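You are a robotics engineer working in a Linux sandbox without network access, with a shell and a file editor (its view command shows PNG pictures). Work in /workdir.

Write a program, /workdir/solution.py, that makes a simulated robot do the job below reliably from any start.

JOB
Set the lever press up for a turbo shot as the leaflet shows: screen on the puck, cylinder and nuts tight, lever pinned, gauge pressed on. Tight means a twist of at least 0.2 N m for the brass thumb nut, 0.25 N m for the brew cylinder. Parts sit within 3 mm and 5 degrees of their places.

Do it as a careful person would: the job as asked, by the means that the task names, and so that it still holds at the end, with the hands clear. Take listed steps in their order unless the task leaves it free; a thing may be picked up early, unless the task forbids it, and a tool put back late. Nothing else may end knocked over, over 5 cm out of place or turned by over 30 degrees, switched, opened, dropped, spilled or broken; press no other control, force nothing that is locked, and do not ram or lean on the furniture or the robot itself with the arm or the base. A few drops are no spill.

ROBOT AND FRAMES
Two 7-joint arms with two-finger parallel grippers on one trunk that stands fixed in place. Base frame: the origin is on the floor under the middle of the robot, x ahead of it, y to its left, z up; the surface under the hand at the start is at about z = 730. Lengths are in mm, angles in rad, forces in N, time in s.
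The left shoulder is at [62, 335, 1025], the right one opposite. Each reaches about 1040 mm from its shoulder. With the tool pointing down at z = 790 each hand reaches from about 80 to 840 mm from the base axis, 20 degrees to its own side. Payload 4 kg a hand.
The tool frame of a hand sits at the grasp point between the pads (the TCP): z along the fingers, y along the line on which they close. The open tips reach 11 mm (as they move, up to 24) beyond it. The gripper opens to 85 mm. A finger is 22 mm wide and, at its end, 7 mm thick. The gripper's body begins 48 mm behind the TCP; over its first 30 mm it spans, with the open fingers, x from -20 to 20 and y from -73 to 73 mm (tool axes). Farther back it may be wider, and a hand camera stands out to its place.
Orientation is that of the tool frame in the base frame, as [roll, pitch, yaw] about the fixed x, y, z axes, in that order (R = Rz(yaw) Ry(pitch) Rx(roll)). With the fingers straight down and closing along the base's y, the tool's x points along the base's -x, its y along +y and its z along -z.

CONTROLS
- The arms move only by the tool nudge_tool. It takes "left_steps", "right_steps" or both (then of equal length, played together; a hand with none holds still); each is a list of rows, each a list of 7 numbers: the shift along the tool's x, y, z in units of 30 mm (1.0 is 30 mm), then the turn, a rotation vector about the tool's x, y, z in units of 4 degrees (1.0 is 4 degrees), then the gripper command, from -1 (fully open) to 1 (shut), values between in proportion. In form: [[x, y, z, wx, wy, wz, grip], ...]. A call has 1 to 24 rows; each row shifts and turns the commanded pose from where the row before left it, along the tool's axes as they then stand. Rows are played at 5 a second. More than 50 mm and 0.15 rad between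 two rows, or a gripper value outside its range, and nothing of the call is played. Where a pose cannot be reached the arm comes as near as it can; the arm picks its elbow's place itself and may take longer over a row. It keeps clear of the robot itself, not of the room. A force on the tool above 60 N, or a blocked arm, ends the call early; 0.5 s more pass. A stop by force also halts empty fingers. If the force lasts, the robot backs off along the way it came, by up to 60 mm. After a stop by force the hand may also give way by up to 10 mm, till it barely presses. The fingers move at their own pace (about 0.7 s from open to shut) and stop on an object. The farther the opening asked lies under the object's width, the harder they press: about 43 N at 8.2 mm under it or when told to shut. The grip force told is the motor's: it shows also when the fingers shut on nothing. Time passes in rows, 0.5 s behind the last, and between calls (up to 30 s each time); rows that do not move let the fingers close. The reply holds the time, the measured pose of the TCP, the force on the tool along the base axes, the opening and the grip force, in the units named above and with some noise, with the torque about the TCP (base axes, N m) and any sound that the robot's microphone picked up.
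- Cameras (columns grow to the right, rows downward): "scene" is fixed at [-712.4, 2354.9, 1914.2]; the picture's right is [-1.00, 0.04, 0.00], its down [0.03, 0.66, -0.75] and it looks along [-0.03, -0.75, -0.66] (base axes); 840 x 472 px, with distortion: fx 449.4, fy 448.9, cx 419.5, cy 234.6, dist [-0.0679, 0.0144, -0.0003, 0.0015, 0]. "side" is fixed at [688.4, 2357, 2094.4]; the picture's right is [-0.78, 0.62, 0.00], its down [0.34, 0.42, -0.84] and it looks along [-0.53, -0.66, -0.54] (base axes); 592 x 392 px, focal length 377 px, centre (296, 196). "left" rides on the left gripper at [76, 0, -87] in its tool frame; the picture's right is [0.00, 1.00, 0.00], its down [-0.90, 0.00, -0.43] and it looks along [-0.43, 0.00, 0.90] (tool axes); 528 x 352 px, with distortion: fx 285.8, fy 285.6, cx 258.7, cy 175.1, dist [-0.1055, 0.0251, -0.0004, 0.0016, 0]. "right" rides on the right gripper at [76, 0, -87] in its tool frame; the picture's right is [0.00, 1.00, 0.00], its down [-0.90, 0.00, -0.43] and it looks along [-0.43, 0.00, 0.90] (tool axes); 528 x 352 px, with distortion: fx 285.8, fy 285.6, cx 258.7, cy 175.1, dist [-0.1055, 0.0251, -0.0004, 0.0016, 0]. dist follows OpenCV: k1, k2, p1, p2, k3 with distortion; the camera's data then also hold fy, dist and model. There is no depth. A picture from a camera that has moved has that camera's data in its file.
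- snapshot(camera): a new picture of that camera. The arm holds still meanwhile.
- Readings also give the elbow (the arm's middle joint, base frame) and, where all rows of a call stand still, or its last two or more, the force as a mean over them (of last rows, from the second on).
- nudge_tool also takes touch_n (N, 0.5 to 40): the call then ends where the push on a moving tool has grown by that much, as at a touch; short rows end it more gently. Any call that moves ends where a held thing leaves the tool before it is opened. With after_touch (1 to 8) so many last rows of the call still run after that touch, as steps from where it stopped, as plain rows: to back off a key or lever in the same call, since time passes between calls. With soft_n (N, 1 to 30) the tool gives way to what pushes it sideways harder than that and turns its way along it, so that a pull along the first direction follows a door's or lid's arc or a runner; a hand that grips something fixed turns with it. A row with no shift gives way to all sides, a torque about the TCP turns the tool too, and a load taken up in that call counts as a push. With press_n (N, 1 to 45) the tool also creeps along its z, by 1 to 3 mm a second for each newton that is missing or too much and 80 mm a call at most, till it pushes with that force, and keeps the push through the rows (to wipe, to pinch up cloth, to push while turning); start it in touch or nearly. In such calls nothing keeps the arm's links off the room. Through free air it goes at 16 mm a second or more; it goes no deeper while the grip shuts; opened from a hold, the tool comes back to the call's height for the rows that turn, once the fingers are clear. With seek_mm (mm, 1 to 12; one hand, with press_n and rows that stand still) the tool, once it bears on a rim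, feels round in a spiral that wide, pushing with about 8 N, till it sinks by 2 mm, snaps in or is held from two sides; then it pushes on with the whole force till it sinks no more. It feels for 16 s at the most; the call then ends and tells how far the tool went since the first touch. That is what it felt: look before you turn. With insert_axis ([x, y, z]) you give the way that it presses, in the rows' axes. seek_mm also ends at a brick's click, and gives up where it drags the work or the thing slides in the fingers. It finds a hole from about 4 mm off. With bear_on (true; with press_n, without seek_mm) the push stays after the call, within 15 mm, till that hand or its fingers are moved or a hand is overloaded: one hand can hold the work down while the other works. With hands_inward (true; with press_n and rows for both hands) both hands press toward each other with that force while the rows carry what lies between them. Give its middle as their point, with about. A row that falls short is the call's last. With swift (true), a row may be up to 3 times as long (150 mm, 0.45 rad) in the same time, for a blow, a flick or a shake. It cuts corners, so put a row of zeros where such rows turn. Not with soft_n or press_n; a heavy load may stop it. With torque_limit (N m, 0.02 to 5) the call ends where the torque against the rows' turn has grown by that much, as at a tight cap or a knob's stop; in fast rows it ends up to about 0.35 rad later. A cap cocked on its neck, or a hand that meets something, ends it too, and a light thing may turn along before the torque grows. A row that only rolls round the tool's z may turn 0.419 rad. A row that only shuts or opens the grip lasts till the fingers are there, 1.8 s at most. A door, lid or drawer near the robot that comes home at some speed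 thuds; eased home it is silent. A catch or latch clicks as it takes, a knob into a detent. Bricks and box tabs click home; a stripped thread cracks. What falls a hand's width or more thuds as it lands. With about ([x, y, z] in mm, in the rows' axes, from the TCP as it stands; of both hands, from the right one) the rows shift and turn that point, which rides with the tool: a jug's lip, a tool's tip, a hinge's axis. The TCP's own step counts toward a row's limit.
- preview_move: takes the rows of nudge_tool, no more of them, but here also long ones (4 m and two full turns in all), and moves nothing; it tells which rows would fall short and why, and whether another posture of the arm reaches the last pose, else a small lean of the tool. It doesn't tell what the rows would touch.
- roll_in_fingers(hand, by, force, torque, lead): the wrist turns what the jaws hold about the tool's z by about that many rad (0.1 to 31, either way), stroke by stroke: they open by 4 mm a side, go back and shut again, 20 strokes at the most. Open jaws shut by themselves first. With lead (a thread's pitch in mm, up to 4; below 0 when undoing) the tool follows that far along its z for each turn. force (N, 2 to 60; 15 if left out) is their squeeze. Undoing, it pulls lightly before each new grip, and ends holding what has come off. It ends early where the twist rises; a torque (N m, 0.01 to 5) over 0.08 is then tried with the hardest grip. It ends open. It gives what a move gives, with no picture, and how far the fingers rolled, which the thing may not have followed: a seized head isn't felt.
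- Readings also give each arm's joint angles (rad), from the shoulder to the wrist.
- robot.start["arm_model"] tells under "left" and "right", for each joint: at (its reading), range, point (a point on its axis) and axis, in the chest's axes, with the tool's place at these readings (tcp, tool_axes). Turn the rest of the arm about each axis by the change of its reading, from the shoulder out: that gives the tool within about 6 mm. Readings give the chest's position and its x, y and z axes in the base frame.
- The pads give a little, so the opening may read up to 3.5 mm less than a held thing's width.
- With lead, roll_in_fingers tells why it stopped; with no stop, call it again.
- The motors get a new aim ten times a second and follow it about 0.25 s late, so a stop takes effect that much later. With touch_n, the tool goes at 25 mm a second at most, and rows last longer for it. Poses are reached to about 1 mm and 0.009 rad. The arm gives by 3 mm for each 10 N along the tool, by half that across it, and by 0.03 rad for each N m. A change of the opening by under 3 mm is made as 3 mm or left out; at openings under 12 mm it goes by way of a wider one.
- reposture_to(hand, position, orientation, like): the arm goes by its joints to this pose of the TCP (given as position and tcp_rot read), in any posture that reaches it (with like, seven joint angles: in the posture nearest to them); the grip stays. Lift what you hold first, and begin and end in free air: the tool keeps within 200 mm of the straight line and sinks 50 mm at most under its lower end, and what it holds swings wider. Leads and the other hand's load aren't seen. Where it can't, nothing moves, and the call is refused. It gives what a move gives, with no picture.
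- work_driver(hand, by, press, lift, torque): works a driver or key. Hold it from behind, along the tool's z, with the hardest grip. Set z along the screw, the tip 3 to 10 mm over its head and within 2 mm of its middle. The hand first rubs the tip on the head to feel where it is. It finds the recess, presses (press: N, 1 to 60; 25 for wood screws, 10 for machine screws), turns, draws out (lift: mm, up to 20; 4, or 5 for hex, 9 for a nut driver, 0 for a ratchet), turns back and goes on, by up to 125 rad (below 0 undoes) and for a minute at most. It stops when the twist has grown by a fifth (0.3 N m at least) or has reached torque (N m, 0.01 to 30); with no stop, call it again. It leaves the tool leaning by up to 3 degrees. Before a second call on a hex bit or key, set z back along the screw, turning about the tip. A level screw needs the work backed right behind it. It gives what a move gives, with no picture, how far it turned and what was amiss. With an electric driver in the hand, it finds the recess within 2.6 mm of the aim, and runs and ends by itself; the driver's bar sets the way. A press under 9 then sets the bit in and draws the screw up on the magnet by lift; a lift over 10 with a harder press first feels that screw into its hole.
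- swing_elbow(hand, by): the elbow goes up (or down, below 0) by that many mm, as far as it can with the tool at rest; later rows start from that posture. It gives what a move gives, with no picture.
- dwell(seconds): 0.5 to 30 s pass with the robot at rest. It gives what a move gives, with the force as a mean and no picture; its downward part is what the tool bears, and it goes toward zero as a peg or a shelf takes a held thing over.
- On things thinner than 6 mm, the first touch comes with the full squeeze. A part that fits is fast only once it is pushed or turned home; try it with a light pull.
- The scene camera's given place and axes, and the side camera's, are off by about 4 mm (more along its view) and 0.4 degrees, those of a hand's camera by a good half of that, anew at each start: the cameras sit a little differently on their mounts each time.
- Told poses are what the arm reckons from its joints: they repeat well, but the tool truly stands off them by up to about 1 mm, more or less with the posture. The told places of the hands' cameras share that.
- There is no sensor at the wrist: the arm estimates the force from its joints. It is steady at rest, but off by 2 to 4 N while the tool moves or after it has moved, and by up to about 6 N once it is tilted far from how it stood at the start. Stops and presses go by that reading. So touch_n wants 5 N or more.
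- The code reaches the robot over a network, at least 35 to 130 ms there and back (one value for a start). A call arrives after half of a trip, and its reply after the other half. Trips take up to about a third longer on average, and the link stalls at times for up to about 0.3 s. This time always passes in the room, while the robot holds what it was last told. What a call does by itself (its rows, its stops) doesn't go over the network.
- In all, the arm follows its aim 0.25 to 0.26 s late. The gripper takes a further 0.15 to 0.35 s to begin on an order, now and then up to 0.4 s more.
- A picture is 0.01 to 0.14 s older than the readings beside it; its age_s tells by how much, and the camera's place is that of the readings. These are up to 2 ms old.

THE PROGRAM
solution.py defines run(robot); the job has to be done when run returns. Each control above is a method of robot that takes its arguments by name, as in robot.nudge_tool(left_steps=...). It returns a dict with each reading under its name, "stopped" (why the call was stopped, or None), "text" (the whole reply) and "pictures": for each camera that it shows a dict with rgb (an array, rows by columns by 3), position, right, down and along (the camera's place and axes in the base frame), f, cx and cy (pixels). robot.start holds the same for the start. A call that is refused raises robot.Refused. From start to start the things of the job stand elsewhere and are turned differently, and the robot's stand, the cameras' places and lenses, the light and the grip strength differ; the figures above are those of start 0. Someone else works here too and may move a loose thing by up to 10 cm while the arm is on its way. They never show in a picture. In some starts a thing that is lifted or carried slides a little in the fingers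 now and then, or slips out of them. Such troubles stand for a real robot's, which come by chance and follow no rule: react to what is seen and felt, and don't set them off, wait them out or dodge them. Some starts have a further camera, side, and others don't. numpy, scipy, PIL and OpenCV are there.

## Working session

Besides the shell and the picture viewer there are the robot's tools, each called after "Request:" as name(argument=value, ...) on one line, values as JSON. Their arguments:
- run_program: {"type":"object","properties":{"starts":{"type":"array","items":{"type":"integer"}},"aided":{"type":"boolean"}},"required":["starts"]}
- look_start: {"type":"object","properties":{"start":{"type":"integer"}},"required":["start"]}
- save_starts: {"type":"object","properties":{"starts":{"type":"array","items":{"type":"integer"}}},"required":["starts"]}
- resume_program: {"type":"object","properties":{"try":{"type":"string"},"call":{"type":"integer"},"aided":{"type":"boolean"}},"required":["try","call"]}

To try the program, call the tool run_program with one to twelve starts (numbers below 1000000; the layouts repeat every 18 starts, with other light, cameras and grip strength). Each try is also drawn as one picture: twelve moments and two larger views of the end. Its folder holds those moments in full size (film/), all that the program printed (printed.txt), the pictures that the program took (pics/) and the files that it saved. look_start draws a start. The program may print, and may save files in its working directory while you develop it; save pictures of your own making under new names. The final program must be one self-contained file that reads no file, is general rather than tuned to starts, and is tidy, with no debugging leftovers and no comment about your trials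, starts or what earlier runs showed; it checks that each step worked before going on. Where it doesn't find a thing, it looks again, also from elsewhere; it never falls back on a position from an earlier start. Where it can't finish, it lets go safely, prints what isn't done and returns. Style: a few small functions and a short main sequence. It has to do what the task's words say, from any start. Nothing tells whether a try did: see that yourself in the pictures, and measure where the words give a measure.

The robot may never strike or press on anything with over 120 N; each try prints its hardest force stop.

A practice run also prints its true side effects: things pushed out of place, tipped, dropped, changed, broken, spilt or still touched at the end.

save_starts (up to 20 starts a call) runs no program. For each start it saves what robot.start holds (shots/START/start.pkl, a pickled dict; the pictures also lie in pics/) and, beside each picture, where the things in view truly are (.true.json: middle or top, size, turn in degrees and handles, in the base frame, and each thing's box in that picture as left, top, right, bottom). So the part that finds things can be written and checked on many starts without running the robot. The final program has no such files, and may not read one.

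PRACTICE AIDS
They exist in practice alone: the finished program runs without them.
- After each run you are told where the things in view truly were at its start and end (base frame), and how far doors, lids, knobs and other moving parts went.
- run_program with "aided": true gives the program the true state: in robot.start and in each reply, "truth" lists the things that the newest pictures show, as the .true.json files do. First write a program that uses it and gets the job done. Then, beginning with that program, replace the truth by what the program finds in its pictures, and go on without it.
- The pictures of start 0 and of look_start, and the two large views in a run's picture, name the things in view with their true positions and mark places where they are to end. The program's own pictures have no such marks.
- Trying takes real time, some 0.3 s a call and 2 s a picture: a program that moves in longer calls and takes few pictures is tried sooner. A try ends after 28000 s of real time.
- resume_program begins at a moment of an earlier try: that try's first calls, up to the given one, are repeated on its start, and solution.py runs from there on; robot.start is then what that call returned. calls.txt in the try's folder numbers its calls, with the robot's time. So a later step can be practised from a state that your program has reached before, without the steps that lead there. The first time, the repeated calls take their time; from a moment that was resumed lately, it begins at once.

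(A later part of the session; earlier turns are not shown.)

```bash
cd /workdir; cat src/i_look.py; cat dev/rv.py dev/rv2.py dev/wrap.py dev/stub.sh
```

```text
# ---------------------------------------------------------------- looking around

def look(hand):
    return View(hand, hand.robot.snapshot(camera=hand.side)["pictures"][hand.side])


def calibrate(hand, views):
    """Finds the board's colour in a hand's pictures and, from where its open fingers show, how its camera sits."""
    views = [copy.copy(view) for view in views if view.hand is hand]
    tones = np.vstack([view.tones[::3, ::3].reshape(-1, 3) for view in views])
    tones = tones[tones[:, 0] > np.median(tones[:, 0]) - 0.5]
    warmth = tones[:, 1] + tones[:, 2]
    hand.wood = commonest(tones, np.median(tones[warmth > np.percentile(warmth, 75)], axis=0), (0.35, 0.05, 0.07))
    for view in views:
        view.tool, view.gripper = np.eye(4), []
    pads = Part("pads", np.eye(4))
    shifts = np.mgrid[-8:8.1:0.5, -8:8.1:0.5, -16:16.1:1].reshape(3, -1).T
    moves = motions(MOUNT, np.c_[shifts, 0 * shifts])
    merits = np.concatenate([likeness([pads], views, moves=some, blur=1) for some in np.array_split(moves, 20)])
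    pads.pose = moves[merits.argmax()]
    fit_edges([pads], views, MOUNT, [1.2, 1.2, 2.6, 0.13, 0.13, 0.13], step=np.r_[shifts[merits.argmax()], 0, 0, 0])
    hand.mount = inv(pads.pose) @ MOUNT


def look_down(cell, spots):
    """Pictures from high above these spots, each by the empty hand that gets there best."""
    hands, views = [hand for hand in cell.hands if not hand.load], []
    overhead = [at(max(x, 270), y, 1110) @ rz(-90) @ rx(180) @ inv(MOUNT) for x, y in spots]
    for hand in hands:
        hand.width = 85
        for pose in overhead:
            if hand is max(hands, key=lambda hand: hand.sign * pose[1, 3]):
                pose = next((pose for pose in (raised(pose, mm) for mm in (0, 50, 100))
                             if hand.ease(pose) > 0 and cell.clearance(hand, [pose]) > 20), None)
                if pose is not None:
                    cell.travel(hand, pose)
                    views.append(look(hand))
        cell.park(hand)
    return views


def scan_around(views, x, y, reach):
    """A scan of the stretch around a place, where a part may also lie on the press or on another part."""
    return Scan(views, (x - reach, y - reach), (x + reach, y + reach), (TABLE_Z, *BOARD_Z + np.array([0, 9, 24, 39])))


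def look_around(cell, x, y):
    return scan_around(look_down(cell, [(x - 70, y - 70), (x - 70, y + 70), (x + 50, y)]), x, y, 240)


def survey(cell, shift=(0, 0)):
    """Looks over the whole table and finds all loose parts anew."""
    spots = [(x, y * side) for side in SIDES for y, xs in ((390, (290, 455, 620)), (130, (620, 455, 290))) for x in xs]
    views = look_down(cell, np.add(spots, shift))
    for hand in cell.hands:
        if hand.wood is None:
            calibrate(hand, views)
    for part in cell.loose():
        part.lose()
    find(Scan(views, (150, -660), (900, 660)), cell.parts, cell.parts)


def study(cell, part):
    """Looks closely at a part from several sides, to make sure that it is there and how it lies."""
    point, views = part.frame[:3, 3], []
    for hand in sorted(cell.hands, key=lambda hand: -hand.sign * point[1]):
        if not hand.load:
            hand.width = 85
            while len(views) < 3 and viewpoint(cell, hand, point, AROUND[::2], (58, 70), 190 + part.size / 3, views):
                views.append(look(hand))
            cell.park(hand)
    if views:
        merit, pose = identify(scan_around(views, *point[:2], 90 + part.size / 2), part.kind, cell.things(part))
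        part.pose = pose if merit > 0.8 * SURE[part.kind] else None
    part.studied = part.pose is not None
    return part.studied


def follow_hints(cell, part):
    """Studies the places where the last search saw something like the part; returns whether it is there."""
    places = []
    for part.pose in part.hints:
        if len(places) < 3 and all(gap(place, part.frame)[0] > 60 for place in places):
            places.append(part.frame)
            if study(cell, part):
                return True
    part.pose = None
    return False


def locate(cell, part):
    """Looks for a lost part, by turns around where it was last seen and all over the table from new places."""
    part.searches += 1
    if part.last_seen is not None and part.searches % 2:
        find(look_around(cell, *part.last_seen), [part], cell.parts)
        if follow_hints(cell, part):
            return
    survey(cell, apply(rz(130 * part.searches), np.array([50, 0, 0]))[:2] * (part.searches > 1))
    if part.pose is None if part.kind in FIXTURES else not follow_hints(cell, part):
        raise Trouble(f"the {part.kind} is nowhere to be seen")


def locate_press(cell):
    base = cell["base"]
    old, scan = base.pose, look_around(cell, *base.pose[:2, 3])
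    base.pose = None
    find(scan, [base], [cell["board"]])
    cell.move_press(old if base.pose is None else base.pose)


def viewpoint(cell, hand, point, azimuths, elevations, distance, unlike=()):
    """Brings the hand to where its camera looks at a point from one of these directions, and not as these views do."""
    poses = [at(*point) @ rz(azimuth) @ ry(90 + elevation) @ rz(roll) @ at(z=-distance) @ inv(hand.mount)
             for azimuth in azimuths for elevation in elevations for roll in (90, -90)]
    for pose in sorted(poses, key=lambda pose: gap(hand.pose, pose)[1]):
        new = all(unit(point - view.camera[:3, 3]) @ (pose @ hand.mount)[:3, 2] < 0.85 for view in unlike)
        if new and hand.ease(pose) > 0.2 and cell.clearance(hand, [pose]) > 15:
            with contextlib.suppress(NoWay):
                cell.travel(hand, pose)
                return True
    return False


def refit_press(cell, views, point, mate=None):
    """Shifts the press to where the views show this point of it (base's frame), as its mate has it."""
    press, base = cell.press(), cell["base"]
    old = base.pose
    fit(press, views, base.pose @ at(z=point[2] / 2), [2, 2, 0.7, 0.15, 0.15, 0.7], cell.things(*press))
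    if likeness(press, views, cell.things(*press))[0] < PRESS_SEEN:
        cell.move_press(old)
        return False
    mate = mate or base
    if mate is not base:
        fit_edges([mate], views, mate.pose, [0.7, 0.7, 0.2, 0.01, 0.01, 0.2], cell.things(mate))
    level = rz(heading((mate if mate.kind == "bridge" else base).pose))
    x, y, _ = apply(mate.pose @ inv(mate.seat), point) - apply(level, point)
    cell.move_press(at(x, y, BOARD_Z) @ level)
    return True


def refit_load(cell, hand, views):
    """Measures how the held part lies in the fingers, in which it may have slid or tipped."""
    part, things = hand.load, cell.things(hand.load)
    pads, held = hand.pose @ at(z=tip(hand.grasp.width) - 6), part.pose
    fit_edges([part], views, pads, [0.6, 0.3, 0.4, 0.4, 0.7, 0.5], things)
    fits = [(likeness([part], views, things)[0] + SLIDE_SEEN, part.pose)]
    for slid in np.arange(0, max(part.top() - pads[2, 3], 1), 10):
        part.pose = raised(held, -slid)
        fit([part], views, pads, [3, 0.4, 4, 0.6, 5, 0.8], things)
        fits.append((likeness([part], views, things)[0], part.pose))
    part.pose = max(fits, key=lambda pair: pair[0])[1]
    if part.kind == "gauge":
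        read_needle(part, views)
    hand.hold = inv(hand.pose) @ part.pose


def misfit(cell, part, views, mm=1.5):
    """How well the views show a part of the press near its seat, how far off it (mm, degrees), and its pose."""
    seated, things = part.pose, cell.things(part)
    fit([part], views, part.frame, part.play(mm), things)
    found, merit, part.pose = part.pose, likeness([part], views, things)[0], seated
    return (merit, *gap(found @ at(*part.middle), part.frame), found)


def inspect(cell, hand, part):
    """Checks that a part sits in its seat, from several sides if in doubt; if it does not, it counts as loose."""
    views, enough = [], 0.6 * SURE[part.kind]
    while not views or len(views) < 3 and viewpoint(cell, hand, part.frame[:3, 3], AROUND[::2], (55, 70), 200, views):
        views.append(look(hand))
        refit_press(cell, views, (part.seat @ at(*part.middle))[:3, 3])
        merit, mm, degrees, found = near = misfit(cell, part, views)
        if merit > enough and mm < 2.8 and degrees < 4:
            return
    wide = misfit(cell, part, views, 6)
    merit, mm, degrees, found = wide if wide[0] > near[0] + 0.1 else near
    if merit < 0.7 * enough:
        part.lose()
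        raise Trouble(f"the {part.kind} is not in its seat")
    if mm > 4 or degrees > 6:
        part.seat, part.pose = None, found
        raise Trouble(f"the {part.kind} sits askew")
"""python3 dev/rv.py RUN call[:kinds][:zoom] ... -> v/a.png ; pictures of a wrapped run with the state (before that look) drawn in"""
import sys; sys.path.insert(0,'/workdir/dev')
from data import *
import wrap
def rundir(r): return glob.glob(f'/workdir/runs/{r}*')[0] if not r.startswith('/') else r
@functools.lru_cache(1)
def loadrun(r):
    d=rundir(r);L=readlog(d);ST={};f=open(d+'/states.pkl','rb')
    while True:
        try: s=pickle.load(f);ST[s['n']+1]=s
        except EOFError: break
    return L,ST
AM=pickle.load(open('/workdir/shots/71/start.pkl','rb'))['arm_model']
@functools.cache
def woods(r):
    import load
    H,V=getviews(rundir(r));shots.cache_clear();f=load.fit;load.fit=lambda *a:0
    for h in H.values(): load.calibrate(h,V[:12])
    load.fit=f;return [H['left'].wood,H['right'].wood]
def scene(r,n,at_call=None):
    """cell and view of call n"""
    L,ST=loadrun(r);last=next(x for name,k,x in L[n::-1] if 'left_position' in x)
    class R: start=dict(last,arm_model=AM)
    c=Cell(R);st=ST[at_call or n]
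    for p,(k,pose,seat,ls) in zip(c.parts,st['parts']): p.pose,p.seat,p.last_seen=pose,seat,ls
    for h,m,(l,hold,g,w) in zip(c.hands,st['mounts'],st['hands']): h.mount=m;h.load=None if l is None else c.parts[l];h.hold=hold;h.grasp=g and Grasp(*g);h.width=w
    for h,w in zip(c.hands,st.get('woods') or woods(r)): h.wood=w
    side=L[n][1]['camera'];h=c.hands[side=='right'];v=View(h,L[n][2]['pictures'][side]);v.name=str(n);v.truth=L[n][2].get('truth')
    return c,v
if __name__=='__main__':
    ims=[]
    for a in sys.argv[2:]:
        n,kinds,z=(a.split(':')+['',''])[:3];c,v=scene(sys.argv[1],int(n));T=c.things()
        ps=[p for p in T if p.kind in kinds.split(',')] if kinds else [p for p in T if p.kind not in('board','leaflet')]
        if z:
            uv=v.project(apply(ps[0].pose,ps[0].middle));r=int(z);box=(uv[0]-r,uv[1]-r*2/3,uv[0]+r,uv[1]+r*2/3)
        else: box=(0,0,528,352)
        ims.append(draw(v,ps if kinds!='-' else [],T,size=750,box=box))
    cv2.imwrite('/workdir/v/a.png',tile(ims,2 if len(ims)>1 else 1))
"""like rv.py for several runs: RUN/call:kinds:zoom"""
import sys; sys.path.insert(0,'/workdir/dev')
from rv import *
ims=[]
for a in sys.argv[1:]:
    r,a=a.split('/');n,kinds,z=(a.split(':')+['',''])[:3];c,v=scene(r,int(n));T=c.things()
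    ps=[p for p in T if p.kind in kinds.split(',')] if kinds else [p for p in T if p.kind not in('board','leaflet')]
    if z:
        uv=v.project(apply(ps[0].pose,ps[0].middle));r=int(z);box=(uv[0]-r,uv[1]-r*2/3,uv[0]+r,uv[1]+r*2/3)
    else: box=(0,0,528,352)
    ims.append(draw(v,ps,T,size=750 if len(sys.argv)<6 else 500,box=box))
cv2.imwrite('/workdir/v/a.png',tile(ims,1 if len(ims)==1 else 2 if len(ims)<5 else 3))
"""dev wrapper: the program of src/ with logging, state dumps and resuming"""
import sys,json,os,time,pickle,traceback
sys.path.insert(0,'/workdir/dev')
import load as P
from load import np,at,apply,inv,gap,heading,tilt,raised
from aid import NAMES,CENTRE
from lib0 import Rec
P.cv2.setNumThreads(1)
S=type('S',(),{})();S.n=0;S.truth=[];S.t=0;S.pic=0;S.cell=None;S.step=0;S.drop=None;S.dropping=None;S.random=np.random.default_rng(0)
S.file=None
def log(*a): print('%3d %4.0f'%(S.n,S.t),*a,flush=True,file=S.file)
def say(*a):
    print(*a,flush=True,file=S.file)
    if S.file and a[0].startswith('Not done'): print(*a)
P.print=say
class Robot(Rec):
    def __getattr__(s,n):
        f=Rec.__getattr__(s,n)
        def g(**k):
            S.n+=1;cut=False
            if S.drop and n=='nudge_tool' and S.drop[0]+'_steps' in k:
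                key=S.drop[0]+'_steps';rows=k[key]
                if S.drop[1]<len(rows):
                    i=S.drop[1];rows=(rows+[[0]*7]*3)[:min(i+4,24)];k[key]=rows[:i]+[[*x[:6],S.drop[2]] for x in rows[i:]];cut=True;S.drop=None
                else: S.drop[1]-=len(rows)
            r=f(**k);S.t=r.get('t',S.t)
            if cut: r=dict(r,stopped='in row n: DROP TEST the held thing left the tool')
            if n=='snapshot': S.pic+=1
            if r.get('truth'): S.truth=r['truth']
            if r.get('heard'): log('   HEARD',r['heard'])
            st=r.get('stopped')
            if st and 'as much as was asked' not in st and 'torque grew' not in st: log('   STOP',st[8:110])
            if 'short' in r.get('text',''): log('   SHORT',[l[:160] for l in r['text'].split('\n') if 'short' in l])
            return r
        return g
def err(p,pose=None):
    pose=p.pose if pose is None else pose
    if pose is None or p.kind not in CENTRE: return ''
    c=apply(pose,np.array(CENTRE[p.kind],float));T=[x for x in S.truth if NAMES.get(x['name'])==p.kind]
    if not T: return 'e=?'
    x=min(T,key=lambda x:np.linalg.norm(x['centre']-c));e=c-x['centre']
    y='' if p.kind in P.AXES and p.kind!='gauge' else ' y%+.1f'%((heading(pose)-x['yaw']+90)%180-90)
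    return 'e=(%.1f %.1f %.1f)%s t%.0f/%.0f'%(*e,y,tilt(pose),x['tilt'])
def wrap(name,after=None,before=None):
    f=getattr(P,name,None)
    if f is None: return
    def g(*a,**k):
        b=before(*a,**k) if before else None
        t=time.process_time();r=f(*a,**k);S.cpu=time.process_time()-t
        if after: after(r,b,*a,**k)
        return r
    setattr(P,name,g)
def dump(tag,*a):
    S.dumps=getattr(S,'dumps',0)+1
def state(cell):
    return dict(n=S.n,parts=[(p.kind,p.pose,p.seat,p.last_seen) for p in cell.parts],mounts=[h.mount for h in cell.hands],woods=[h.wood for h in cell.hands],
        hands=[(cell.parts.index(h.load) if h.load else None,h.hold,tuple(h.grasp) if h.grasp else None,h.width) for h in cell.hands])
def restore(cell,st):
    for h,w in zip(cell.hands,st['woods']): h.wood=w
    for p,(k,pose,seat,ls) in zip(cell.parts,st['parts']): p.pose,p.seat,p.last_seen=pose,seat,ls
    for h,m,(l,hold,g,w) in zip(cell.hands,st['mounts'],st['hands']): h.mount=m;h.load=None if l is None else cell.parts[l];h.hold=hold;h.grasp=g and P.Grasp(*g);h.width=w
def w_attempt(cell,step,*a):
    S.cell=cell;log('=====',S.step,step.__name__,*a,'pics',S.pic,'cpu %.0f'%time.process_time());pickle.dump(state(cell),open('step%02d.pkl'%S.step,'wb'));S.step+=1
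wrap('attempt',before=w_attempt)
def w_look(hand):
    if S.cell: pickle.dump(state(S.cell),S.states);S.states.flush()
wrap('look',before=w_look)
def w_find(r,b,scan,parts,things):
    log('find %.0fs'%S.cpu,'missing',[p.kind for p in parts if p.pose is None],[(p.kind,*p.frame[:3,3].round().astype(int).tolist(),round(tilt(p.pose))) for p in parts if p.pose is not None and p in b] if len(b)<5 else '','true',[truth(p.kind) for p in parts if p.pose is None or len(b)<5 and p in b])
wrap('find',w_find,lambda scan,parts,things:[p for p in parts if p.pose is None])
wrap('prepare',lambda r,b,cell,part,*a,**k:log('plan',part.kind,r.hand.side,'cost %.2f lean %.0f cpu %.1f'%(r.cost,tilt(r.placed@r.grasp.pose@P.DOWN),S.cpu)))
def w_examine(r,b,cell,hand,part,hover): log('examine',part.kind,'m=%.2f'%S.merit,'d=%.1f/%.1f'%gap(b,part.frame),err(part))
wrap('examine',w_examine,lambda cell,hand,part,hover:part.frame)
wrap('study',lambda r,b,cell,part:log('study',part.kind,b,r,'m=%.2f'%S.ident,part.pose is not None and part.frame[:3,3].round(),err(part),'true',truth(part.kind),'cpu %.0f'%S.cpu),lambda cell,part:part.frame[:3,3].round())
wrap('identify',lambda r,b,*a:setattr(S,'ident',r[0]));S.ident=0
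wrap('hand_over',lambda r,b,cell,hand:log('hand_over',hand.side,'->',r.side,r.load.kind,err(r.load)))
wrap('settle',lambda r,b,*a,**k:setattr(S,'merit',r))
def w_take(r,b,cell,part,plan):
    log('took w=%.1f'%plan.hand['opening'])
    if S.dropping and S.dropping(part): S.drop=[plan.hand.side,int(S.random.integers(0,S.rows)),max(1-2*(plan.grasp.width+14)/85,-1)];log('DROP',part.kind,'at row',S.drop[1])
wrap('take',w_take)
def truth(kind): return [(*map(int,x['centre']),x['tilt']) for x in S.truth if NAMES.get(x['name'])==kind]
def w_load(r,b,cell,hand,views):
    d=inv(b)@hand.hold@at(*hand.load.middle);m=hand.load.middle
    log('load m=%.2f'%P.likeness([hand.load],views,cell.things(hand.load))[0],'d=',((hand.hold@at(*m))[:3,3]-(b@at(*m))[:3,3]).round(1),np.degrees(P.rotvec(hand.hold@inv(b))).round(1),err(hand.load))
wrap('refit_load',w_load,lambda cell,hand,views:hand.hold)
def w_press(r,b,cell,views,point,mate=None):
    B=cell['base'];m=mate or B
    log('press',r,'m=%.2f'%P.likeness(cell.press(),views,cell.things(*cell.press()))[0],'d=',(B.pose-b)[:3,3].round(1),'%.1f'%((heading(B.pose)-heading(b)+180)%360-180),m.kind,err(m),'cpu %.1f'%S.cpu)
wrap('refit_press',w_press,lambda cell,*a,**k:cell['base'].pose)
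def w_desc(r,b,hand,place,*a): log('advance left=%.1f'%r,'xyz',(hand.load.pose-place)[:3,3].round(1),'F',hand['force'].round(0))
wrap('advance',w_desc)
wrap('hinge_offset',lambda r,b,cell,views:log('hinge off',r[1][:3,3].round(1),np.degrees(P.rotvec(r[1])).round(1),'m=%.2f'%P.likeness([cell['lever']],views,cell.things(cell['lever']))[0],err(cell['lever'])))
def w_ph(r,b,cell):
    (lr,),(h,),(g,)=r[0];(pr,),(o,),(pg,)=r[1];H=cell['base'].pose@P.HINGE
    log('hinge','lever',h.side,g.pose[:3,3].round(),g.pose[0,0].round(1),'pin cost',pg.cost,'lean %.0f'%tilt(pr[0]@pg.pose@P.DOWN),'room %.0f'%P.room_between(h,H@g.pose,o,pr[0]@pg.pose),'cpu %.1f'%S.cpu)
wrap('plan_hinge',w_ph)
wrap('viewpoint',lambda r,b,cell,hand,*a:len(a)<5 and log('view',r,'el %.0f'%(tilt(hand.pose@hand.mount)-90)))
def w_misfit(r,b,cell,part,views,mm=0): log('misfit' if len(views)<2 else 'Off %d %s'%(len(views),mm),part.kind,'%.1fmm %.1fdeg m=%.2f'%(r[1],r[2],r[0]),((r[3]@at(*part.middle))-part.frame)[:3,3].round(1),'seat',err(part))
wrap('misfit',w_misfit)
wrap('twist',lambda r,b,hand,*a:log('twist',r,'T',hand['ft_torque'][2],'need %.2f'%a[-1]))
def w_roll(r,b,hand,deg,**k):
    if k: S.turned=getattr(S,'turned',0)+r[0]
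    if r[1]: log('roll stop after %.0f of %.0f total %.0f'%(r[0],deg,S.turned),hand['force'].round(0));S.turned=0
wrap('roll',w_roll)
wrap("set_down",lambda r,b,cell,hand,*a:log("set down",b.kind,b.pose is not None and b.frame[:3,3].round(),"cpu %.0f"%S.cpu),lambda cell,hand,*a:hand.load)
wrap("improvise",lambda r,b,cell,part:log("improvise",part.kind,"tilt %.0f"%tilt(part.pose),r and (r.hand.side,round(r.cost,1),r.grasp.width,"lean %.0f->%.0f"%(tilt(r.taken@r.grasp.pose@P.DOWN),tilt(r.grasp.pose@P.DOWN))),"cpu %.0f"%S.cpu))
_press=P.Hand.press
def press(h,d,f,**k):
    a=h.pose;r=_press(h,d,f,**k);log('push',f,k,'moved',(h.pose-a)[:3,3].round(1));return r
P.Hand.press=press
def run(robot,resume=None,until=None,drops=0,rows=14):
    if 'set' not in dir(type(robot)): S.file=open('log.txt','w')
    robot=Robot(robot);S.states=open('states.pkl','wb');S.random=np.random.default_rng(int(robot.start['pictures']['left']['rgb'].sum()));S.rows=rows
    seen=set()
    def dropping(part):
        new=part not in seen;seen.add(part);return new and S.random.random()<drops
    S.dropping=dropping
    if until: P.STEPS[:]=P.STEPS[:until]
    if not resume: return P.run(robot)
    d,k=resume;robot.start=dict(robot.start)
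    robot.start['arm_model']=pickle.load(open('/workdir/shots/71/start.pkl','rb'))['arm_model']
    cell=P.Cell(robot);restore(cell,pickle.load(open(f'/workdir/runs/{d}/step{k:02d}.pkl','rb')));S.step=k
    for _,step,*a in P.STEPS[k:]:
        if not P.attempt(cell,step,*a): break
    P.attempt(cell,P.recover)
#!/bin/bash
# stub.sh 'args' : solution.py = logging wrapper
printf "import sys; sys.path.insert(0,'/workdir/dev')\nimport wrap\ndef run(robot): wrap.run(robot%s)\n" "${1:+, $1}" > /workdir/solution.py; cat /workdir/solution.py
```

```bash
cd /workdir; awk '/===== 17/,0' runs/044_start75/log.txt | cut -c1-170 | head -90
```

```text
386  903 ===== 17 hinge_lever pics 69 cpu 92
387  908 hinge lever right [100.  -0.  17.] 0.9 pin cost 0.3 lean 30 room 56 cpu 2.2
387  908 improvise lever tilt 31 ('right', np.float64(2.4), 22, 'lean 4->27') cpu 5
391  922 examine lever m=0.66 d=1.4/1.5 e=(-0.1 2.9 0.4) y+0.2 t29/150
395  929 took w=22.0
397  933 load m=0.57 d= [-0.2 -0.2  0.1] [-0.2 -0.1  0.2] e=(-0.8 0.5 0.9) y+0.4 t6/173
399  938 advance left=0.6 xyz [-0.1 -0.3  0.6] F [-0.  3.  0.]
402  944 set down lever [ 477. -273.  751.] cpu 1
402  944 plan lever right cost 3.48 lean 30 cpu 6.6
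402  944 plan pin left cost 2.59 lean 30 cpu 0.1
406  950 examine pin m=0.43 d=3.0/3.7 e=(0.9 -0.8 -0.2) t0/0
410  958 took w=15.5
411  963 plan lever right cost 3.48 lean 30 cpu 0.0
Trouble: the lever is not as it was thought to lie.
418  978 load m=0.38 d= [-0.7  0.  -0.3] [0.  0.2 0.2] e=(0.6 -0.1 0.5) t0/1
420  982 advance left=0.3 xyz [ 0.5 -0.1  0.3] F [1. 0. 0.]
423  988 set down pin [421.  88. 748.] cpu 1
431 1001 find 2s missing [] [('lever', 477, -274, 751, 0)] true [[(479, -275, 751, 180)]]
438 1016 study lever [ 477. -274.  751.] True m=0.65 [ 477. -274.  751.] e=(-0.8 1.1 -0.2) y+0.4 t0/180 true [(479, -275, 751, 180)] cpu 16
438 1016 hinge lever right [100.  -0.  17.] 0.9 pin cost 0.3 lean 30 room 56 cpu 1.9
438 1016 plan lever right cost 2.75 lean 30 cpu 0.0
438 1016 plan pin left cost 2.59 lean 30 cpu 0.1
442 1040 examine pin m=0.41 d=1.6/1.7 e=(1.9 -0.7 -0.2) t0/0
446 1047 took w=15.5
447 1052 plan lever right cost 2.75 lean 30 cpu 0.0
451 1058 examine lever m=0.60 d=0.3/0.0 e=(-0.5 0.9 -0.2) y+0.4 t0/180
455 1066 took w=22.5
457 1071 load m=0.41 d= [-0.3 -0.1  0. ] [-0.1  0.2 -0.1] e=(0.0 1.9 0.3) y+0.5 t0/180
457 1071 press True m=0.55 d= [1.5 0.3 0. ] -1.2 bridge e=(0.8 1.4 -0.4) y-1.0 t0/0 cpu 0.4
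459 1077 advance left=1.7 xyz [ 0.1 -0.2  1.7] F [2. 1. 1.]
462 1087 view True el 50
463 1087 press True m=0.45 d= [-1.3 -1.4  0. ] 1.1 bridge e=(-0.5 -0.0 -0.4) y+0.1 t0/0 cpu 0.5
463 1087 hinge off [-3.7  2.8 13.5] [ 0.1  8.4 -1.3] m=0.39 e=(0.5 4.8 1.1) y-0.2 t8/171
465 1089 press True m=0.46 d= [-0.2 -0.2  0. ] -0.0 bridge e=(-0.7 -0.3 -0.4) y+0.1 t0/0 cpu 0.5
Trouble: the lever does not lie level at the hinge.
472 1114 load m=0.56 d= [-0.9  0.2  4.9] [  0.6 -16.6  -0.3] e=(3.0 0.4 -0.3) y+0.6 t17/163
474 1118 advance left=-1.2 xyz [-0.5  0.6 -1.2] F [-2.  1.  4.]
478 1129 set down lever [421.  88. 751.] cpu 2
480 1134 load m=0.36 d= [-0.4  0.  -0.2] [0.  0.2 0.1] e=(3.3 -1.1 1.2) t0/2
482 1138 advance left=1.3 xyz [0.2 0.1 1.3] F [ 1. -1. -1.]
485 1144 set down pin [422. 148. 748.] cpu 1
485 1144 hinge lever right [100.  -0.  17.] 0.9 pin cost 0.3 lean 30 room 56 cpu 1.5
485 1144 plan lever right cost 2.90 lean 30 cpu 0.0
485 1144 plan pin left cost 2.57 lean 30 cpu 0.0
489 1152 examine pin m=0.41 d=2.2/0.6 e=(0.9 0.3 -0.2) t0/0
493 1160 took w=15.5
494 1164 plan lever right cost 2.90 lean 30 cpu 0.0
498 1172 examine lever m=0.64 d=2.6/0.1 e=(-0.2 0.1 -0.2) y+0.3 t0/180
502 1180 took w=22.5
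506 1193 load m=0.43 d= [-0.  -0.1  0.1] [-0.   0.4 -0.1] e=(0.2 1.7 0.8) y+0.3 t0/180
506 1193 press True m=0.54 d= [1.3 1.6 0. ] -1.1 bridge e=(0.6 1.3 -0.4) y-1.1 t0/0 cpu 0.4
508 1199 advance left=1.2 xyz [ 0.4 -0.3  1.2] F [ 0. -0.  1.]
511 1209 view True el 50
512 1209 press True m=0.44 d= [-1.3 -1.5  0. ] 1.2 bridge e=(-0.7 -0.2 -0.4) y+0.1 t0/0 cpu 0.5
Trouble: the lever does not lie level at the hinge.
519 1234 load m=0.57 d= [-0.8  0.1  3.6] [  0.4 -13.7  -0.1] e=(1.7 0.5 0.3) y+0.4 t14/167
521 1239 advance left=-0.4 xyz [ 0.3 -0.1 -0.4] F [-2.  2.  1.]
525 1250 set down lever [421.  88. 751.] cpu 2
527 1255 load m=0.37 d= [0.2 0.  0.2] [ 0.  -0.   0.1] e=(1.7 -0.0 -0.2) t0/0
529 1259 advance left=-0.4 xyz [-0.5 -0.2 -0.4] F [ 1. -1. -1.]
533 1267 set down pin [422. 148. 748.] cpu 1
533 1267 hinge lever right [100.  -0.  17.] 0.9 pin cost 0.3 lean 30 room 56 cpu 1.7
533 1267 plan lever right cost 2.90 lean 30 cpu 0.0
533 1267 plan pin left cost 2.57 lean 30 cpu 0.1
537 1275 examine pin m=0.44 d=0.3/0.4 e=(1.9 0.1 -0.2) t0/0
541 1282 took w=15.5
542 1285    HEARD thud
542 1285    STOP in row 13 (left hand): the held thing left the tool; the commanded pose is now the measured one
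Trouble: the pin slipped out of the fingers.
551 1297 find 1s missing [] [('pin', 313, 364, 738, 0)] true [[(313, 361, 738, 0)]]
559 1317 study pin [313. 364. 738.] True m=0.49 [315. 362. 738.] e=(2.0 1.2 -0.2) t0/0 true [(313, 361, 738, 0)] cpu 6
559 1317 hinge lever right [100.  -0.  17.] 0.9 pin cost 0.3 lean 30 room 56 cpu 1.7
559 1317 plan lever right cost 2.90 lean 30 cpu 0.0
559 1317 improvise pin tilt 0 ('left', np.float64(2.5), 42, 'lean 22->7') cpu 6
563 1335 examine pin m=0.53 d=0.6/0.6 e=(1.4 1.1 -0.2) t0/0
567 1343 took w=42.0
569 1348 load m=0.51 d= [ 0.3 -0.2  0.1] [ 0.  -0.  -0.1] e=(2.1 1.0 -0.3) t0/15
571 1352 advance left=0.1 xyz [-0.3 -0.   0.1] F [ 2. -0. -1.]
574 1359 set down pin [422. 148. 748.] cpu 1
574 1359 plan pin left cost 2.57 lean 30 cpu 7.2
578 1365 examine pin m=0.43 d=3.5/0.9 e=(1.5 -0.6 -0.2) t0/46
582 1372 took w=15.5
583 1377 plan lever right cost 2.90 lean 30 cpu 0.0
587 1385 examine lever m=0.65 d=1.1/0.0 e=(0.4 -0.0 -0.2) y+0.3 t0/180
591 1392 took w=22.5
595 1406 load m=0.39 d= [0.  0.2 0.2] [-0.  -1.2  0.3] e=(0.3 0.8 1.8) y-0.2 t1/176
595 1406 press True m=0.52 d= [1.3 1.3 0. ] -1.2 bridge e=(0.6 1.1 -0.4) y-1.1 t0/0 cpu 0.6
597 1412 advance left=0.7 xyz [ 0.5 -0.3  0.7] F [-1.  2.  3.]
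600 1421 view True el 50
601 1421 press True m=0.43 d= [-1.3 -1.4  0. ] 1.1 bridge e=(-0.7 -0.3 -0.4) y+0.1 t0/0 cpu 0.6
```

```bash
cd /workdir; awk '/===== 17/,0' runs/044_start81/log.txt | cut -c1-190 | head -70
```

```text
381  852 ===== 17 hinge_lever pics 66 cpu 101
382  857 hinge lever right [100.  -0.  17.] 0.9 pin cost 0.3 lean 30 room 56 cpu 1.7
382  857 improvise lever tilt 13 None cpu 5
Trouble: no hand can take the lever as it lies.
389  873 find 4s missing [] [('lever', 710, -120, 741, 12)] true [[(712, -122, 741, 158)]]
397  893 study lever [ 710. -120.  741.] True m=0.60 [ 711. -120.  740.] e=(-0.7 0.8 -0.9) y-0.2 t10/158 true [(712, -122, 741, 158)] cpu 21
397  893 hinge lever right [100.  -0.  17.] 0.9 pin cost 0.3 lean 30 room 56 cpu 1.7
397  893 improvise lever tilt 10 ('right', np.float64(4.8), 22, 'lean 1->11') cpu 5
401  926 examine lever m=0.58 d=3.8/10.2 e=(-2.4 1.1 -4.4) y+0.1 t2/158
405  934 took w=21.9
408  942 load m=0.45 d= [-0.4  0.3 -0.8] [-0.  -0.6  0. ] e=(-2.4 1.2 -4.8) y+0.1 t1/155
410  946 advance left=-2.5 xyz [-0.3  0.1 -2.5] F [ 0. -0.  6.]
413  953 set down lever [ 479. -140.  751.] cpu 1
413  953 plan lever right cost 2.89 lean 30 cpu 7.1
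413  953 improvise pin tilt 0 ('right', np.float64(2.6), 42, 'lean 4->4') cpu 7
417  969 examine pin m=0.48 d=1.5/1.7 e=(-0.4 0.9 -0.2) t0/0
421  976 took w=42.0
423  980 load m=0.52 d= [-0.5  0.3 -0.2] [0.1 0.1 0. ] e=(0.3 -0.2 0.3) t0/0
425  984 advance left=0.1 xyz [0.3 0.3 0.1] F [1. 1. 2.]
428  992 set down pin [409. 128. 748.] cpu 1
428  992 plan pin left cost 3.05 lean 30 cpu 8.4
432  999 examine pin m=0.47 d=1.2/1.3 e=(0.1 1.1 -0.2) t0/0
436 1006 took w=15.6
438 1013 plan lever right cost 2.89 lean 30 cpu 0.0
442 1021 examine lever m=0.45 d=1.1/0.1 e=(-1.3 -0.1 -0.2) y+1.2 t0/158
Trouble: the fingers missed the lever.
450 1038 load m=0.38 d= [-0.5  0.1 -0.2] [-0.   0.2 -0. ] e=(-0.9 1.5 -0.1) t0/0
452 1042 advance left=0.1 xyz [-0.3 -0.2  0.1] F [-1. -0.  1.]
455 1048 set down pin [409. 128. 748.] cpu 1
483 1090 find 30s missing [] [('lever', 478, -140, 751, 0), ('gauge', 660, -371, 742, 0), ('pin', 409, 128, 748, 0)] true [[(481, -142, 751, 158)], [(661, -370, 742, 5)], [(410, 127, 748, 0)
491 1135 study lever [ 478. -140.  751.] True m=0.51 [ 478. -140.  751.] e=(-2.1 1.0 -0.2) y+1.0 t0/158 true [(481, -142, 751, 158)] cpu 15
491 1135 hinge lever right [100.  -0.  17.] 0.9 pin cost 0.3 lean 30 room 56 cpu 1.5
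491 1135 plan lever right cost 2.88 lean 30 cpu 0.0
495 1160 examine pin m=0.49 d=1.6/1.8 e=(0.2 0.1 -0.2) t0/0
499 1167 took w=15.6
501 1171 load m=0.37 d= [-0.1 -0.2 -0.1] [ 0.  -0.1  0.1] e=(-0.2 0.1 -0.7) t0/2
503 1175 advance left=-0.1 xyz [-0.4  0.1 -0.1] F [-1. -0.  7.]
509 1186 set down pin [408. 158. 748.] cpu 1
509 1186 plan pin left cost 2.83 lean 30 cpu 1.5
513 1192 examine pin m=0.48 d=0.4/1.5 e=(0.6 1.3 -0.2) t0/0
517 1200 took w=15.6
519 1207 plan lever right cost 2.88 lean 30 cpu 0.0
523 1214 examine lever m=0.44 d=1.5/0.0 e=(-0.8 0.1 -0.2) y+1.0 t0/158
Trouble: the fingers missed the lever.
531 1231 load m=0.42 d= [-0.1  0.2 -0. ] [0.  0.1 0.1] e=(-0.2 0.3 -0.6) t0/0
533 1236 advance left=-0.3 xyz [ 0.9  0.1 -0.3] F [-1.  2.  1.]
536 1243 set down pin [408. 158. 748.] cpu 1
544 1257 find 10s missing [] [('lever', 478, -140, 751, 0)] true [[(480, -142, 751, 158)]]
552 1281 study lever [ 478. -140.  751.] True m=0.50 [ 478. -141.  751.] e=(-1.8 0.6 -0.2) y+0.5 t0/158 true [(480, -142, 751, 158)] cpu 15
552 1281 hinge lever right [100.  -0.  17.] 0.9 pin cost 0.3 lean 30 room 56 cpu 1.4
552 1281 plan lever right cost 2.88 lean 30 cpu 0.0
552 1281 plan pin left cost 3.55 lean 30 cpu 0.0
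556 1303 examine pin m=0.50 d=0.6/0.2 e=(-0.7 0.6 -0.2) t0/0
560 1310 took w=15.6
561 1316 plan lever right cost 2.88 lean 30 cpu 0.0
565 1323 examine lever m=0.47 d=0.8/0.1 e=(-1.0 0.5 -0.2) y+0.6 t0/158
Trouble: the fingers missed the lever.
573 1340 load m=0.39 d= [ 0.2 -0.   0.1] [ 0.  -0.  -0.1] e=(-0.7 2.1 0.1) t0/0
575 1344 advance left=-0.0 xyz [-0.6  0.2 -0. ] F [-1.  1.  2.]
578 1352 set down pin [408. 158. 748.] cpu 1
606 1387 find 28s missing [] [('lever', 478, -140, 751, 0), ('gauge', 661, -371, 741, 0), ('pin', 407, 158, 748, 0)] true [[(480, -142, 751, 158)], [(661, -370, 742, 5)], [(409, 156, 748, 0)
614 1430 study lever [ 478. -140.  751.] True m=0.50 [ 478. -141.  751.] e=(-1.9 0.4 -0.2) y+1.0 t0/158 true [(480, -142, 751, 158)] cpu 18
614 1430 hinge lever right [100.  -0.  17.] 0.9 pin cost 0.3 lean 30 room 56 cpu 1.7
614 1430 improvise lever tilt 0 ('left', np.float64(1.2), 22, 'lean 0->0') cpu 6
618 1464 examine lever m=0.51 d=1.4/0.2 e=(-1.1 1.5 -0.2) y+0.8 t0/158
Trouble: the fingers missed the lever.
632 1492 find 13s missing [] [('lever', 477, -141, 751, 0)] true [[(479, -143, 751, 158)]]
640 1519 study lever [ 477. -141.  751.] True m=0.51 [ 477. -142.  751.] e=(-1.5 0.4 -0.2) y+0.9 t0/158 true [(479, -143, 751, 158)] cpu 21
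640 1519 hinge lever right [100.  -0.  17.] 0.9 pin cost 0.3 lean 30 room 56 cpu 2.0
640 1519 improvise lever tilt 0 ('right', np.float64(1.3), 22, 'lean 0->0') cpu 7
```

```bash
cd /workdir; for r in runs/044_start{65,83,79,86,99,179} runs/043_start{70,88,76}; do echo $r; awk '/===== 17/,/===== 18/' $r/log.txt | grep -E "hinge|press|load|advance" | cut -c1-130 | head -12; done
```

```text
runs/044_start65
465 1045 ===== 17 hinge_lever pics 85 cpu 142
467 1052 hinge lever right [100.  -0.  17.] 0.9 pin cost 0.3 lean 30 room 56 cpu 1.4
487 1093 load m=0.46 d= [ 0.2 -0.   0.2] [ 0.3 -0.2  0.5] e=(0.2 0.8 0.5) y+0.0 t0/1
487 1093 press True m=0.58 d= [1.2 0.8 0. ] -0.7 bridge e=(1.0 1.0 -0.4) y-1.2 t0/0 cpu 0.4
489 1099 advance left=-0.2 xyz [-0.5  0.2 -0.2] F [-2. -1.  3.]
493 1108 press True m=0.50 d= [-0.8  0.3  0. ] 1.1 bridge e=(0.2 1.3 -0.4) y-0.1 t0/0 cpu 0.5
493 1108 hinge off [-0.6  1.5 -1.5] [ 0.1 -0.6 -1. ] m=0.50 e=(-0.3 1.9 -0.6) y-0.1 t1/0
495 1110 press True m=0.50 d= [-0.2 -0.3  0. ] -0.1 bridge e=(-0.0 1.0 -0.4) y-0.2 t0/0 cpu 0.5
495 1110 hinge off [-0.1  1.5 -0.4] [ 0.3  0.  -1.1] m=0.49 e=(-0.6 1.1 -0.6) y-0.3 t0/1
498 1118 load m=0.36 d= [ 0.  -0.1  0. ] [ 0.  -0.1 -0.1] e=(0.3 -0.7 -2.3) t30/30
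500 1122 advance left=7.5 xyz [-7.5 -0.9 -1.1] F [-0. -5. -3.]
507 1133 press True m=0.49 d= [1.1 0.1 0. ] -0.8 base e=(0.6 1.2 -0.5) y-1.0 t0/0 cpu 0.6
runs/044_start83
439 1004 ===== 17 hinge_lever pics 78 cpu 113
440 1008 hinge lever right [100.  -0.  17.] 0.9 pin cost 0.3 lean 30 room 56 cpu 1.3
460 1053 load m=0.47 d= [-0.7 -0.  -0.4] [-0.2  0.3 -0.6] e=(-1.5 0.7 -0.3) y+0.4 t0/1
460 1053 press True m=0.61 d= [-1.3  0.3  0. ] -0.9 bridge e=(-1.9 -0.1 -0.4) y-1.2 t0/0 cpu 0.4
462 1059 advance left=-0.6 xyz [-0.1  0.5 -0.6] F [ 0.  0. -0.]
466 1067 press True m=0.44 d= [0.8 0.4 0. ] 0.9 bridge e=(-1.0 0.3 -0.4) y-0.3 t0/0 cpu 0.5
466 1067 hinge off [-0.6  0.3  0.6] [ 0.   0.3 -0.7] m=0.54 e=(-0.2 0.9 0.1) y-0.1 t0/1
468 1069 press True m=0.45 d= [-0.3 -0.2  0. ] 0.1 bridge e=(-1.4 0.0 -0.4) y-0.2 t0/0 cpu 0.5
468 1069 hinge off [0.1 0.3 0.5] [ 0.   0.2 -0.9] m=0.55 e=(-0.7 1.0 0.0) y-0.1 t0/1
470 1071 press True m=0.45 d= [ 0. -0.  0.] 0.0 bridge e=(-1.4 -0.0 -0.4) y-0.2 t0/0 cpu 0.5
470 1071 hinge off [ 0.2  0.5 -0.5] [-0.1 -0.1 -0.9] m=0.58 e=(-0.5 1.1 0.0) y-0.1 t0/1
472 1072 press True m=0.45 d= [-0. -0.  0.] 0.0 bridge e=(-1.4 -0.0 -0.4) y-0.2 t0/0 cpu 0.5
runs/044_start79
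519 1164 ===== 17 hinge_lever pics 100 cpu 214
520 1169 hinge lever right [100.  -0.  17.] 0.9 pin cost 0.3 lean 30 room 56 cpu 1.7
530 1192 load m=0.40 d= [-0.1  0.   0. ] [ 0.  -0.  -0.1] e=(0.6 0.8 -0.3) t0/0
532 1197 advance left=0.1 xyz [-0.2  0.4  0.1] F [ 0. -0.  1.]
560 1247 hinge lever right [95. -0. 17.] 1.0 pin cost 0.0 lean 60 room 66 cpu 1.9
579 1288 load m=0.52 d= [-0.2  0.   0.1] [-0.1 -0.5 -0.2] e=(-0.4 1.1 -0.0) y+0.5 t1/1
579 1288 press True m=0.55 d= [-0.5 -0.5  0. ] 0.2 bridge e=(-0.4 -0.7 -0.4) y+0.3 t0/0 cpu 0.5
581 1294 advance left=0.4 xyz [-0.1 -0.4  0.4] F [0. 2. 2.]
585 1303 press True m=0.48 d= [-0.2 -0.1  0. ] -0.3 bridge e=(-0.6 -0.8 -0.4) y+0.0 t0/0 cpu 0.6
585 1303 hinge off [ 1.7  0.  -0.6] [0.2 0.2 0.6] m=0.46 e=(0.6 0.5 -2.1) y+0.6 t0/1
587 1305 press True m=0.48 d= [-0.6 -0.1  0. ] 0.0 bridge e=(-1.2 -0.9 -0.4) y+0.1 t0/0 cpu 0.6
587 1305 hinge off [-0.3  0.5 -0.2] [0.2 0.1 0.3] m=0.48 e=(0.2 0.2 -2.1) y+0.4 t0/1
runs/044_start86
399  935 ===== 17 hinge_lever pics 77 cpu 123
401  941 hinge lever right [100.   0.  17.] -0.9 pin cost 0.3 lean 45 room 58 cpu 1.1
412  965 load m=0.40 d= [0.2 0.1 0.1] [-0.   0.1 -0.1] e=(0.2 -0.2 0.0) t0/149
414  969 advance left=-0.4 xyz [ 0.6  0.6 -0.4] F [ 1. -0.  2.]
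438 1022 load m=0.48 d= [-0.1 -0.  -0.3] [0.3 0.3 0.1] e=(0.2 0.2 -4.1) y-0.7 t1/1
438 1022 press True m=0.58 d= [-0.7 -0.   0. ] -0.6 bridge e=(-0.7 0.2 -0.4) y+0.0 t0/0 cpu 0.5
440 1028 advance left=0.2 xyz [ 0.7 -0.1  0.2] F [-0. -0.  0.]
444 1039 press True m=0.48 d= [-0.4  0.5  0. ] 0.5 bridge e=(-1.1 0.7 -0.4) y+0.5 t0/0 cpu 0.5
444 1039 hinge off [0.4 1.6 2.2] [ 0.1 -0.2 -0.8] m=0.48 e=(0.1 1.4 -1.1) y-0.3 t0/0
446 1041 press True m=0.50 d= [-0.1 -0.5  0. ] -0.1 bridge e=(-1.2 0.2 -0.4) y+0.4 t0/0 cpu 0.5
446 1041 hinge off [ 0.3  1.6 -0.2] [ 0.  -0.3 -0.7] m=0.47 e=(-0.1 0.9 -0.4) y-0.3 t0/0
449 1051 load m=0.41 d= [-0.2 -0.1 -0.1] [ 0.   0.1 -0.1] e=(-1.0 -0.2 -0.6) t45/167
runs/044_start99
370  876 ===== 17 hinge_lever pics 66 cpu 91
371  880 hinge lever right [100.  -0.  17.] 0.9 pin cost 0.3 lean 30 room 56 cpu 1.8
380  908 hinge lever right [100.  -0.  17.] 0.9 pin cost 0.3 lean 30 room 56 cpu 1.7
395  946 hinge lever right [100.  -0.  17.] 0.9 pin cost 0.3 lean 30 room 56 cpu 1.6
400  983 hinge lever right [100.  -0.  17.] 0.9 pin cost 0.3 lean 30 room 56 cpu 1.5
410 1009 load m=0.51 d= [ 0.1 -0.3  0.2] [-0.2 -0.4  0.2] e=(-0.4 1.2 0.4) y-0.4 t1/174
412 1014 advance left=0.5 xyz [0.3 0.6 0.5] F [ 2. -1.  1.]
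427 1054 load m=0.46 d= [-0.4  0.1 -0.1] [-0.1 -0.   0.1] e=(-0.2 -1.0 0.1) t0/0
429 1058 advance left=-0.1 xyz [ 0.  -0.4 -0.1] F [ 1. -1.  2.]
455 1117 load m=0.44 d= [-0.2  0.1 -0.1] [0.2 0.3 0.3] e=(-0.3 2.0 0.1) y+0.3 t0/180
455 1117 press True m=0.55 d= [0.1 2.1 0. ] -0.8 bridge e=(-0.0 1.4 -0.4) y-1.0 t0/0 cpu 0.4
457 1123 advance left=0.3 xyz [ 0.  -0.6  0.3] F [1. 2. 1.]
runs/044_start179
401  893 ===== 17 hinge_lever pics 74 cpu 98
402  898 hinge lever right [100.  -0.  17.] 0.9 pin cost 0.3 lean 30 room 56 cpu 1.5
412  926 load m=0.45 d= [0.1 0.1 0.1] [-0.1  0.   0.2] e=(0.4 -0.4 -0.4) t0/111
414  930 advance left=-0.4 xyz [ 0.7 -0.2 -0.4] F [ 0. -1. -0.]
436  974 load m=0.44 d= [0.4 0.  0.3] [0.  0.1 0.4] e=(-0.2 1.2 -0.4) y-0.0 t0/0
436  974 press True m=0.54 d= [-0.2 -0.3  0. ] -0.7 bridge e=(-0.5 0.4 -0.4) y-0.2 t0/0 cpu 0.5
438  980 advance left=0.1 xyz [ 0.1 -0.9  0.1] F [ 2. -1. -4.]
442  990 press True m=0.51 d= [-0.4 -0.3  0. ] 0.3 bridge e=(-0.9 0.1 -0.4) y+0.1 t0/0 cpu 0.6
442  990 hinge off [ 1.   0.8 -0.9] [ 0.3 -0.3 -0.7] m=0.49 e=(-0.1 0.2 -0.4) y+0.3 t0/0
444  992 press True m=0.52 d= [-0.3 -0.3  0. ] 0.0 bridge e=(-1.2 -0.2 -0.4) y+0.1 t0/0 cpu 0.6
444  992 hinge off [ 0.4  1.8 -0.3] [ 0.3  0.5 -0.7] m=0.47 e=(-0.2 -0.5 -2.1) y+0.4 t1/1
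446  998 load m=0.42 d= [0.1 0.1 0.2] [-0.  0.  0.] e=(0.4 -0.5 -0.5) t30/142
runs/043_start70
runs/043_start88
runs/043_start76awk: fatal: cannot open file `runs/043_start70/log.txt' for reading: No such file or directory
awk: fatal: cannot open file `runs/043_start88/log.txt' for reading: No such file or directory
awk: fatal: cannot open file `runs/043_start76/log.txt' for reading: No such file or directory
```

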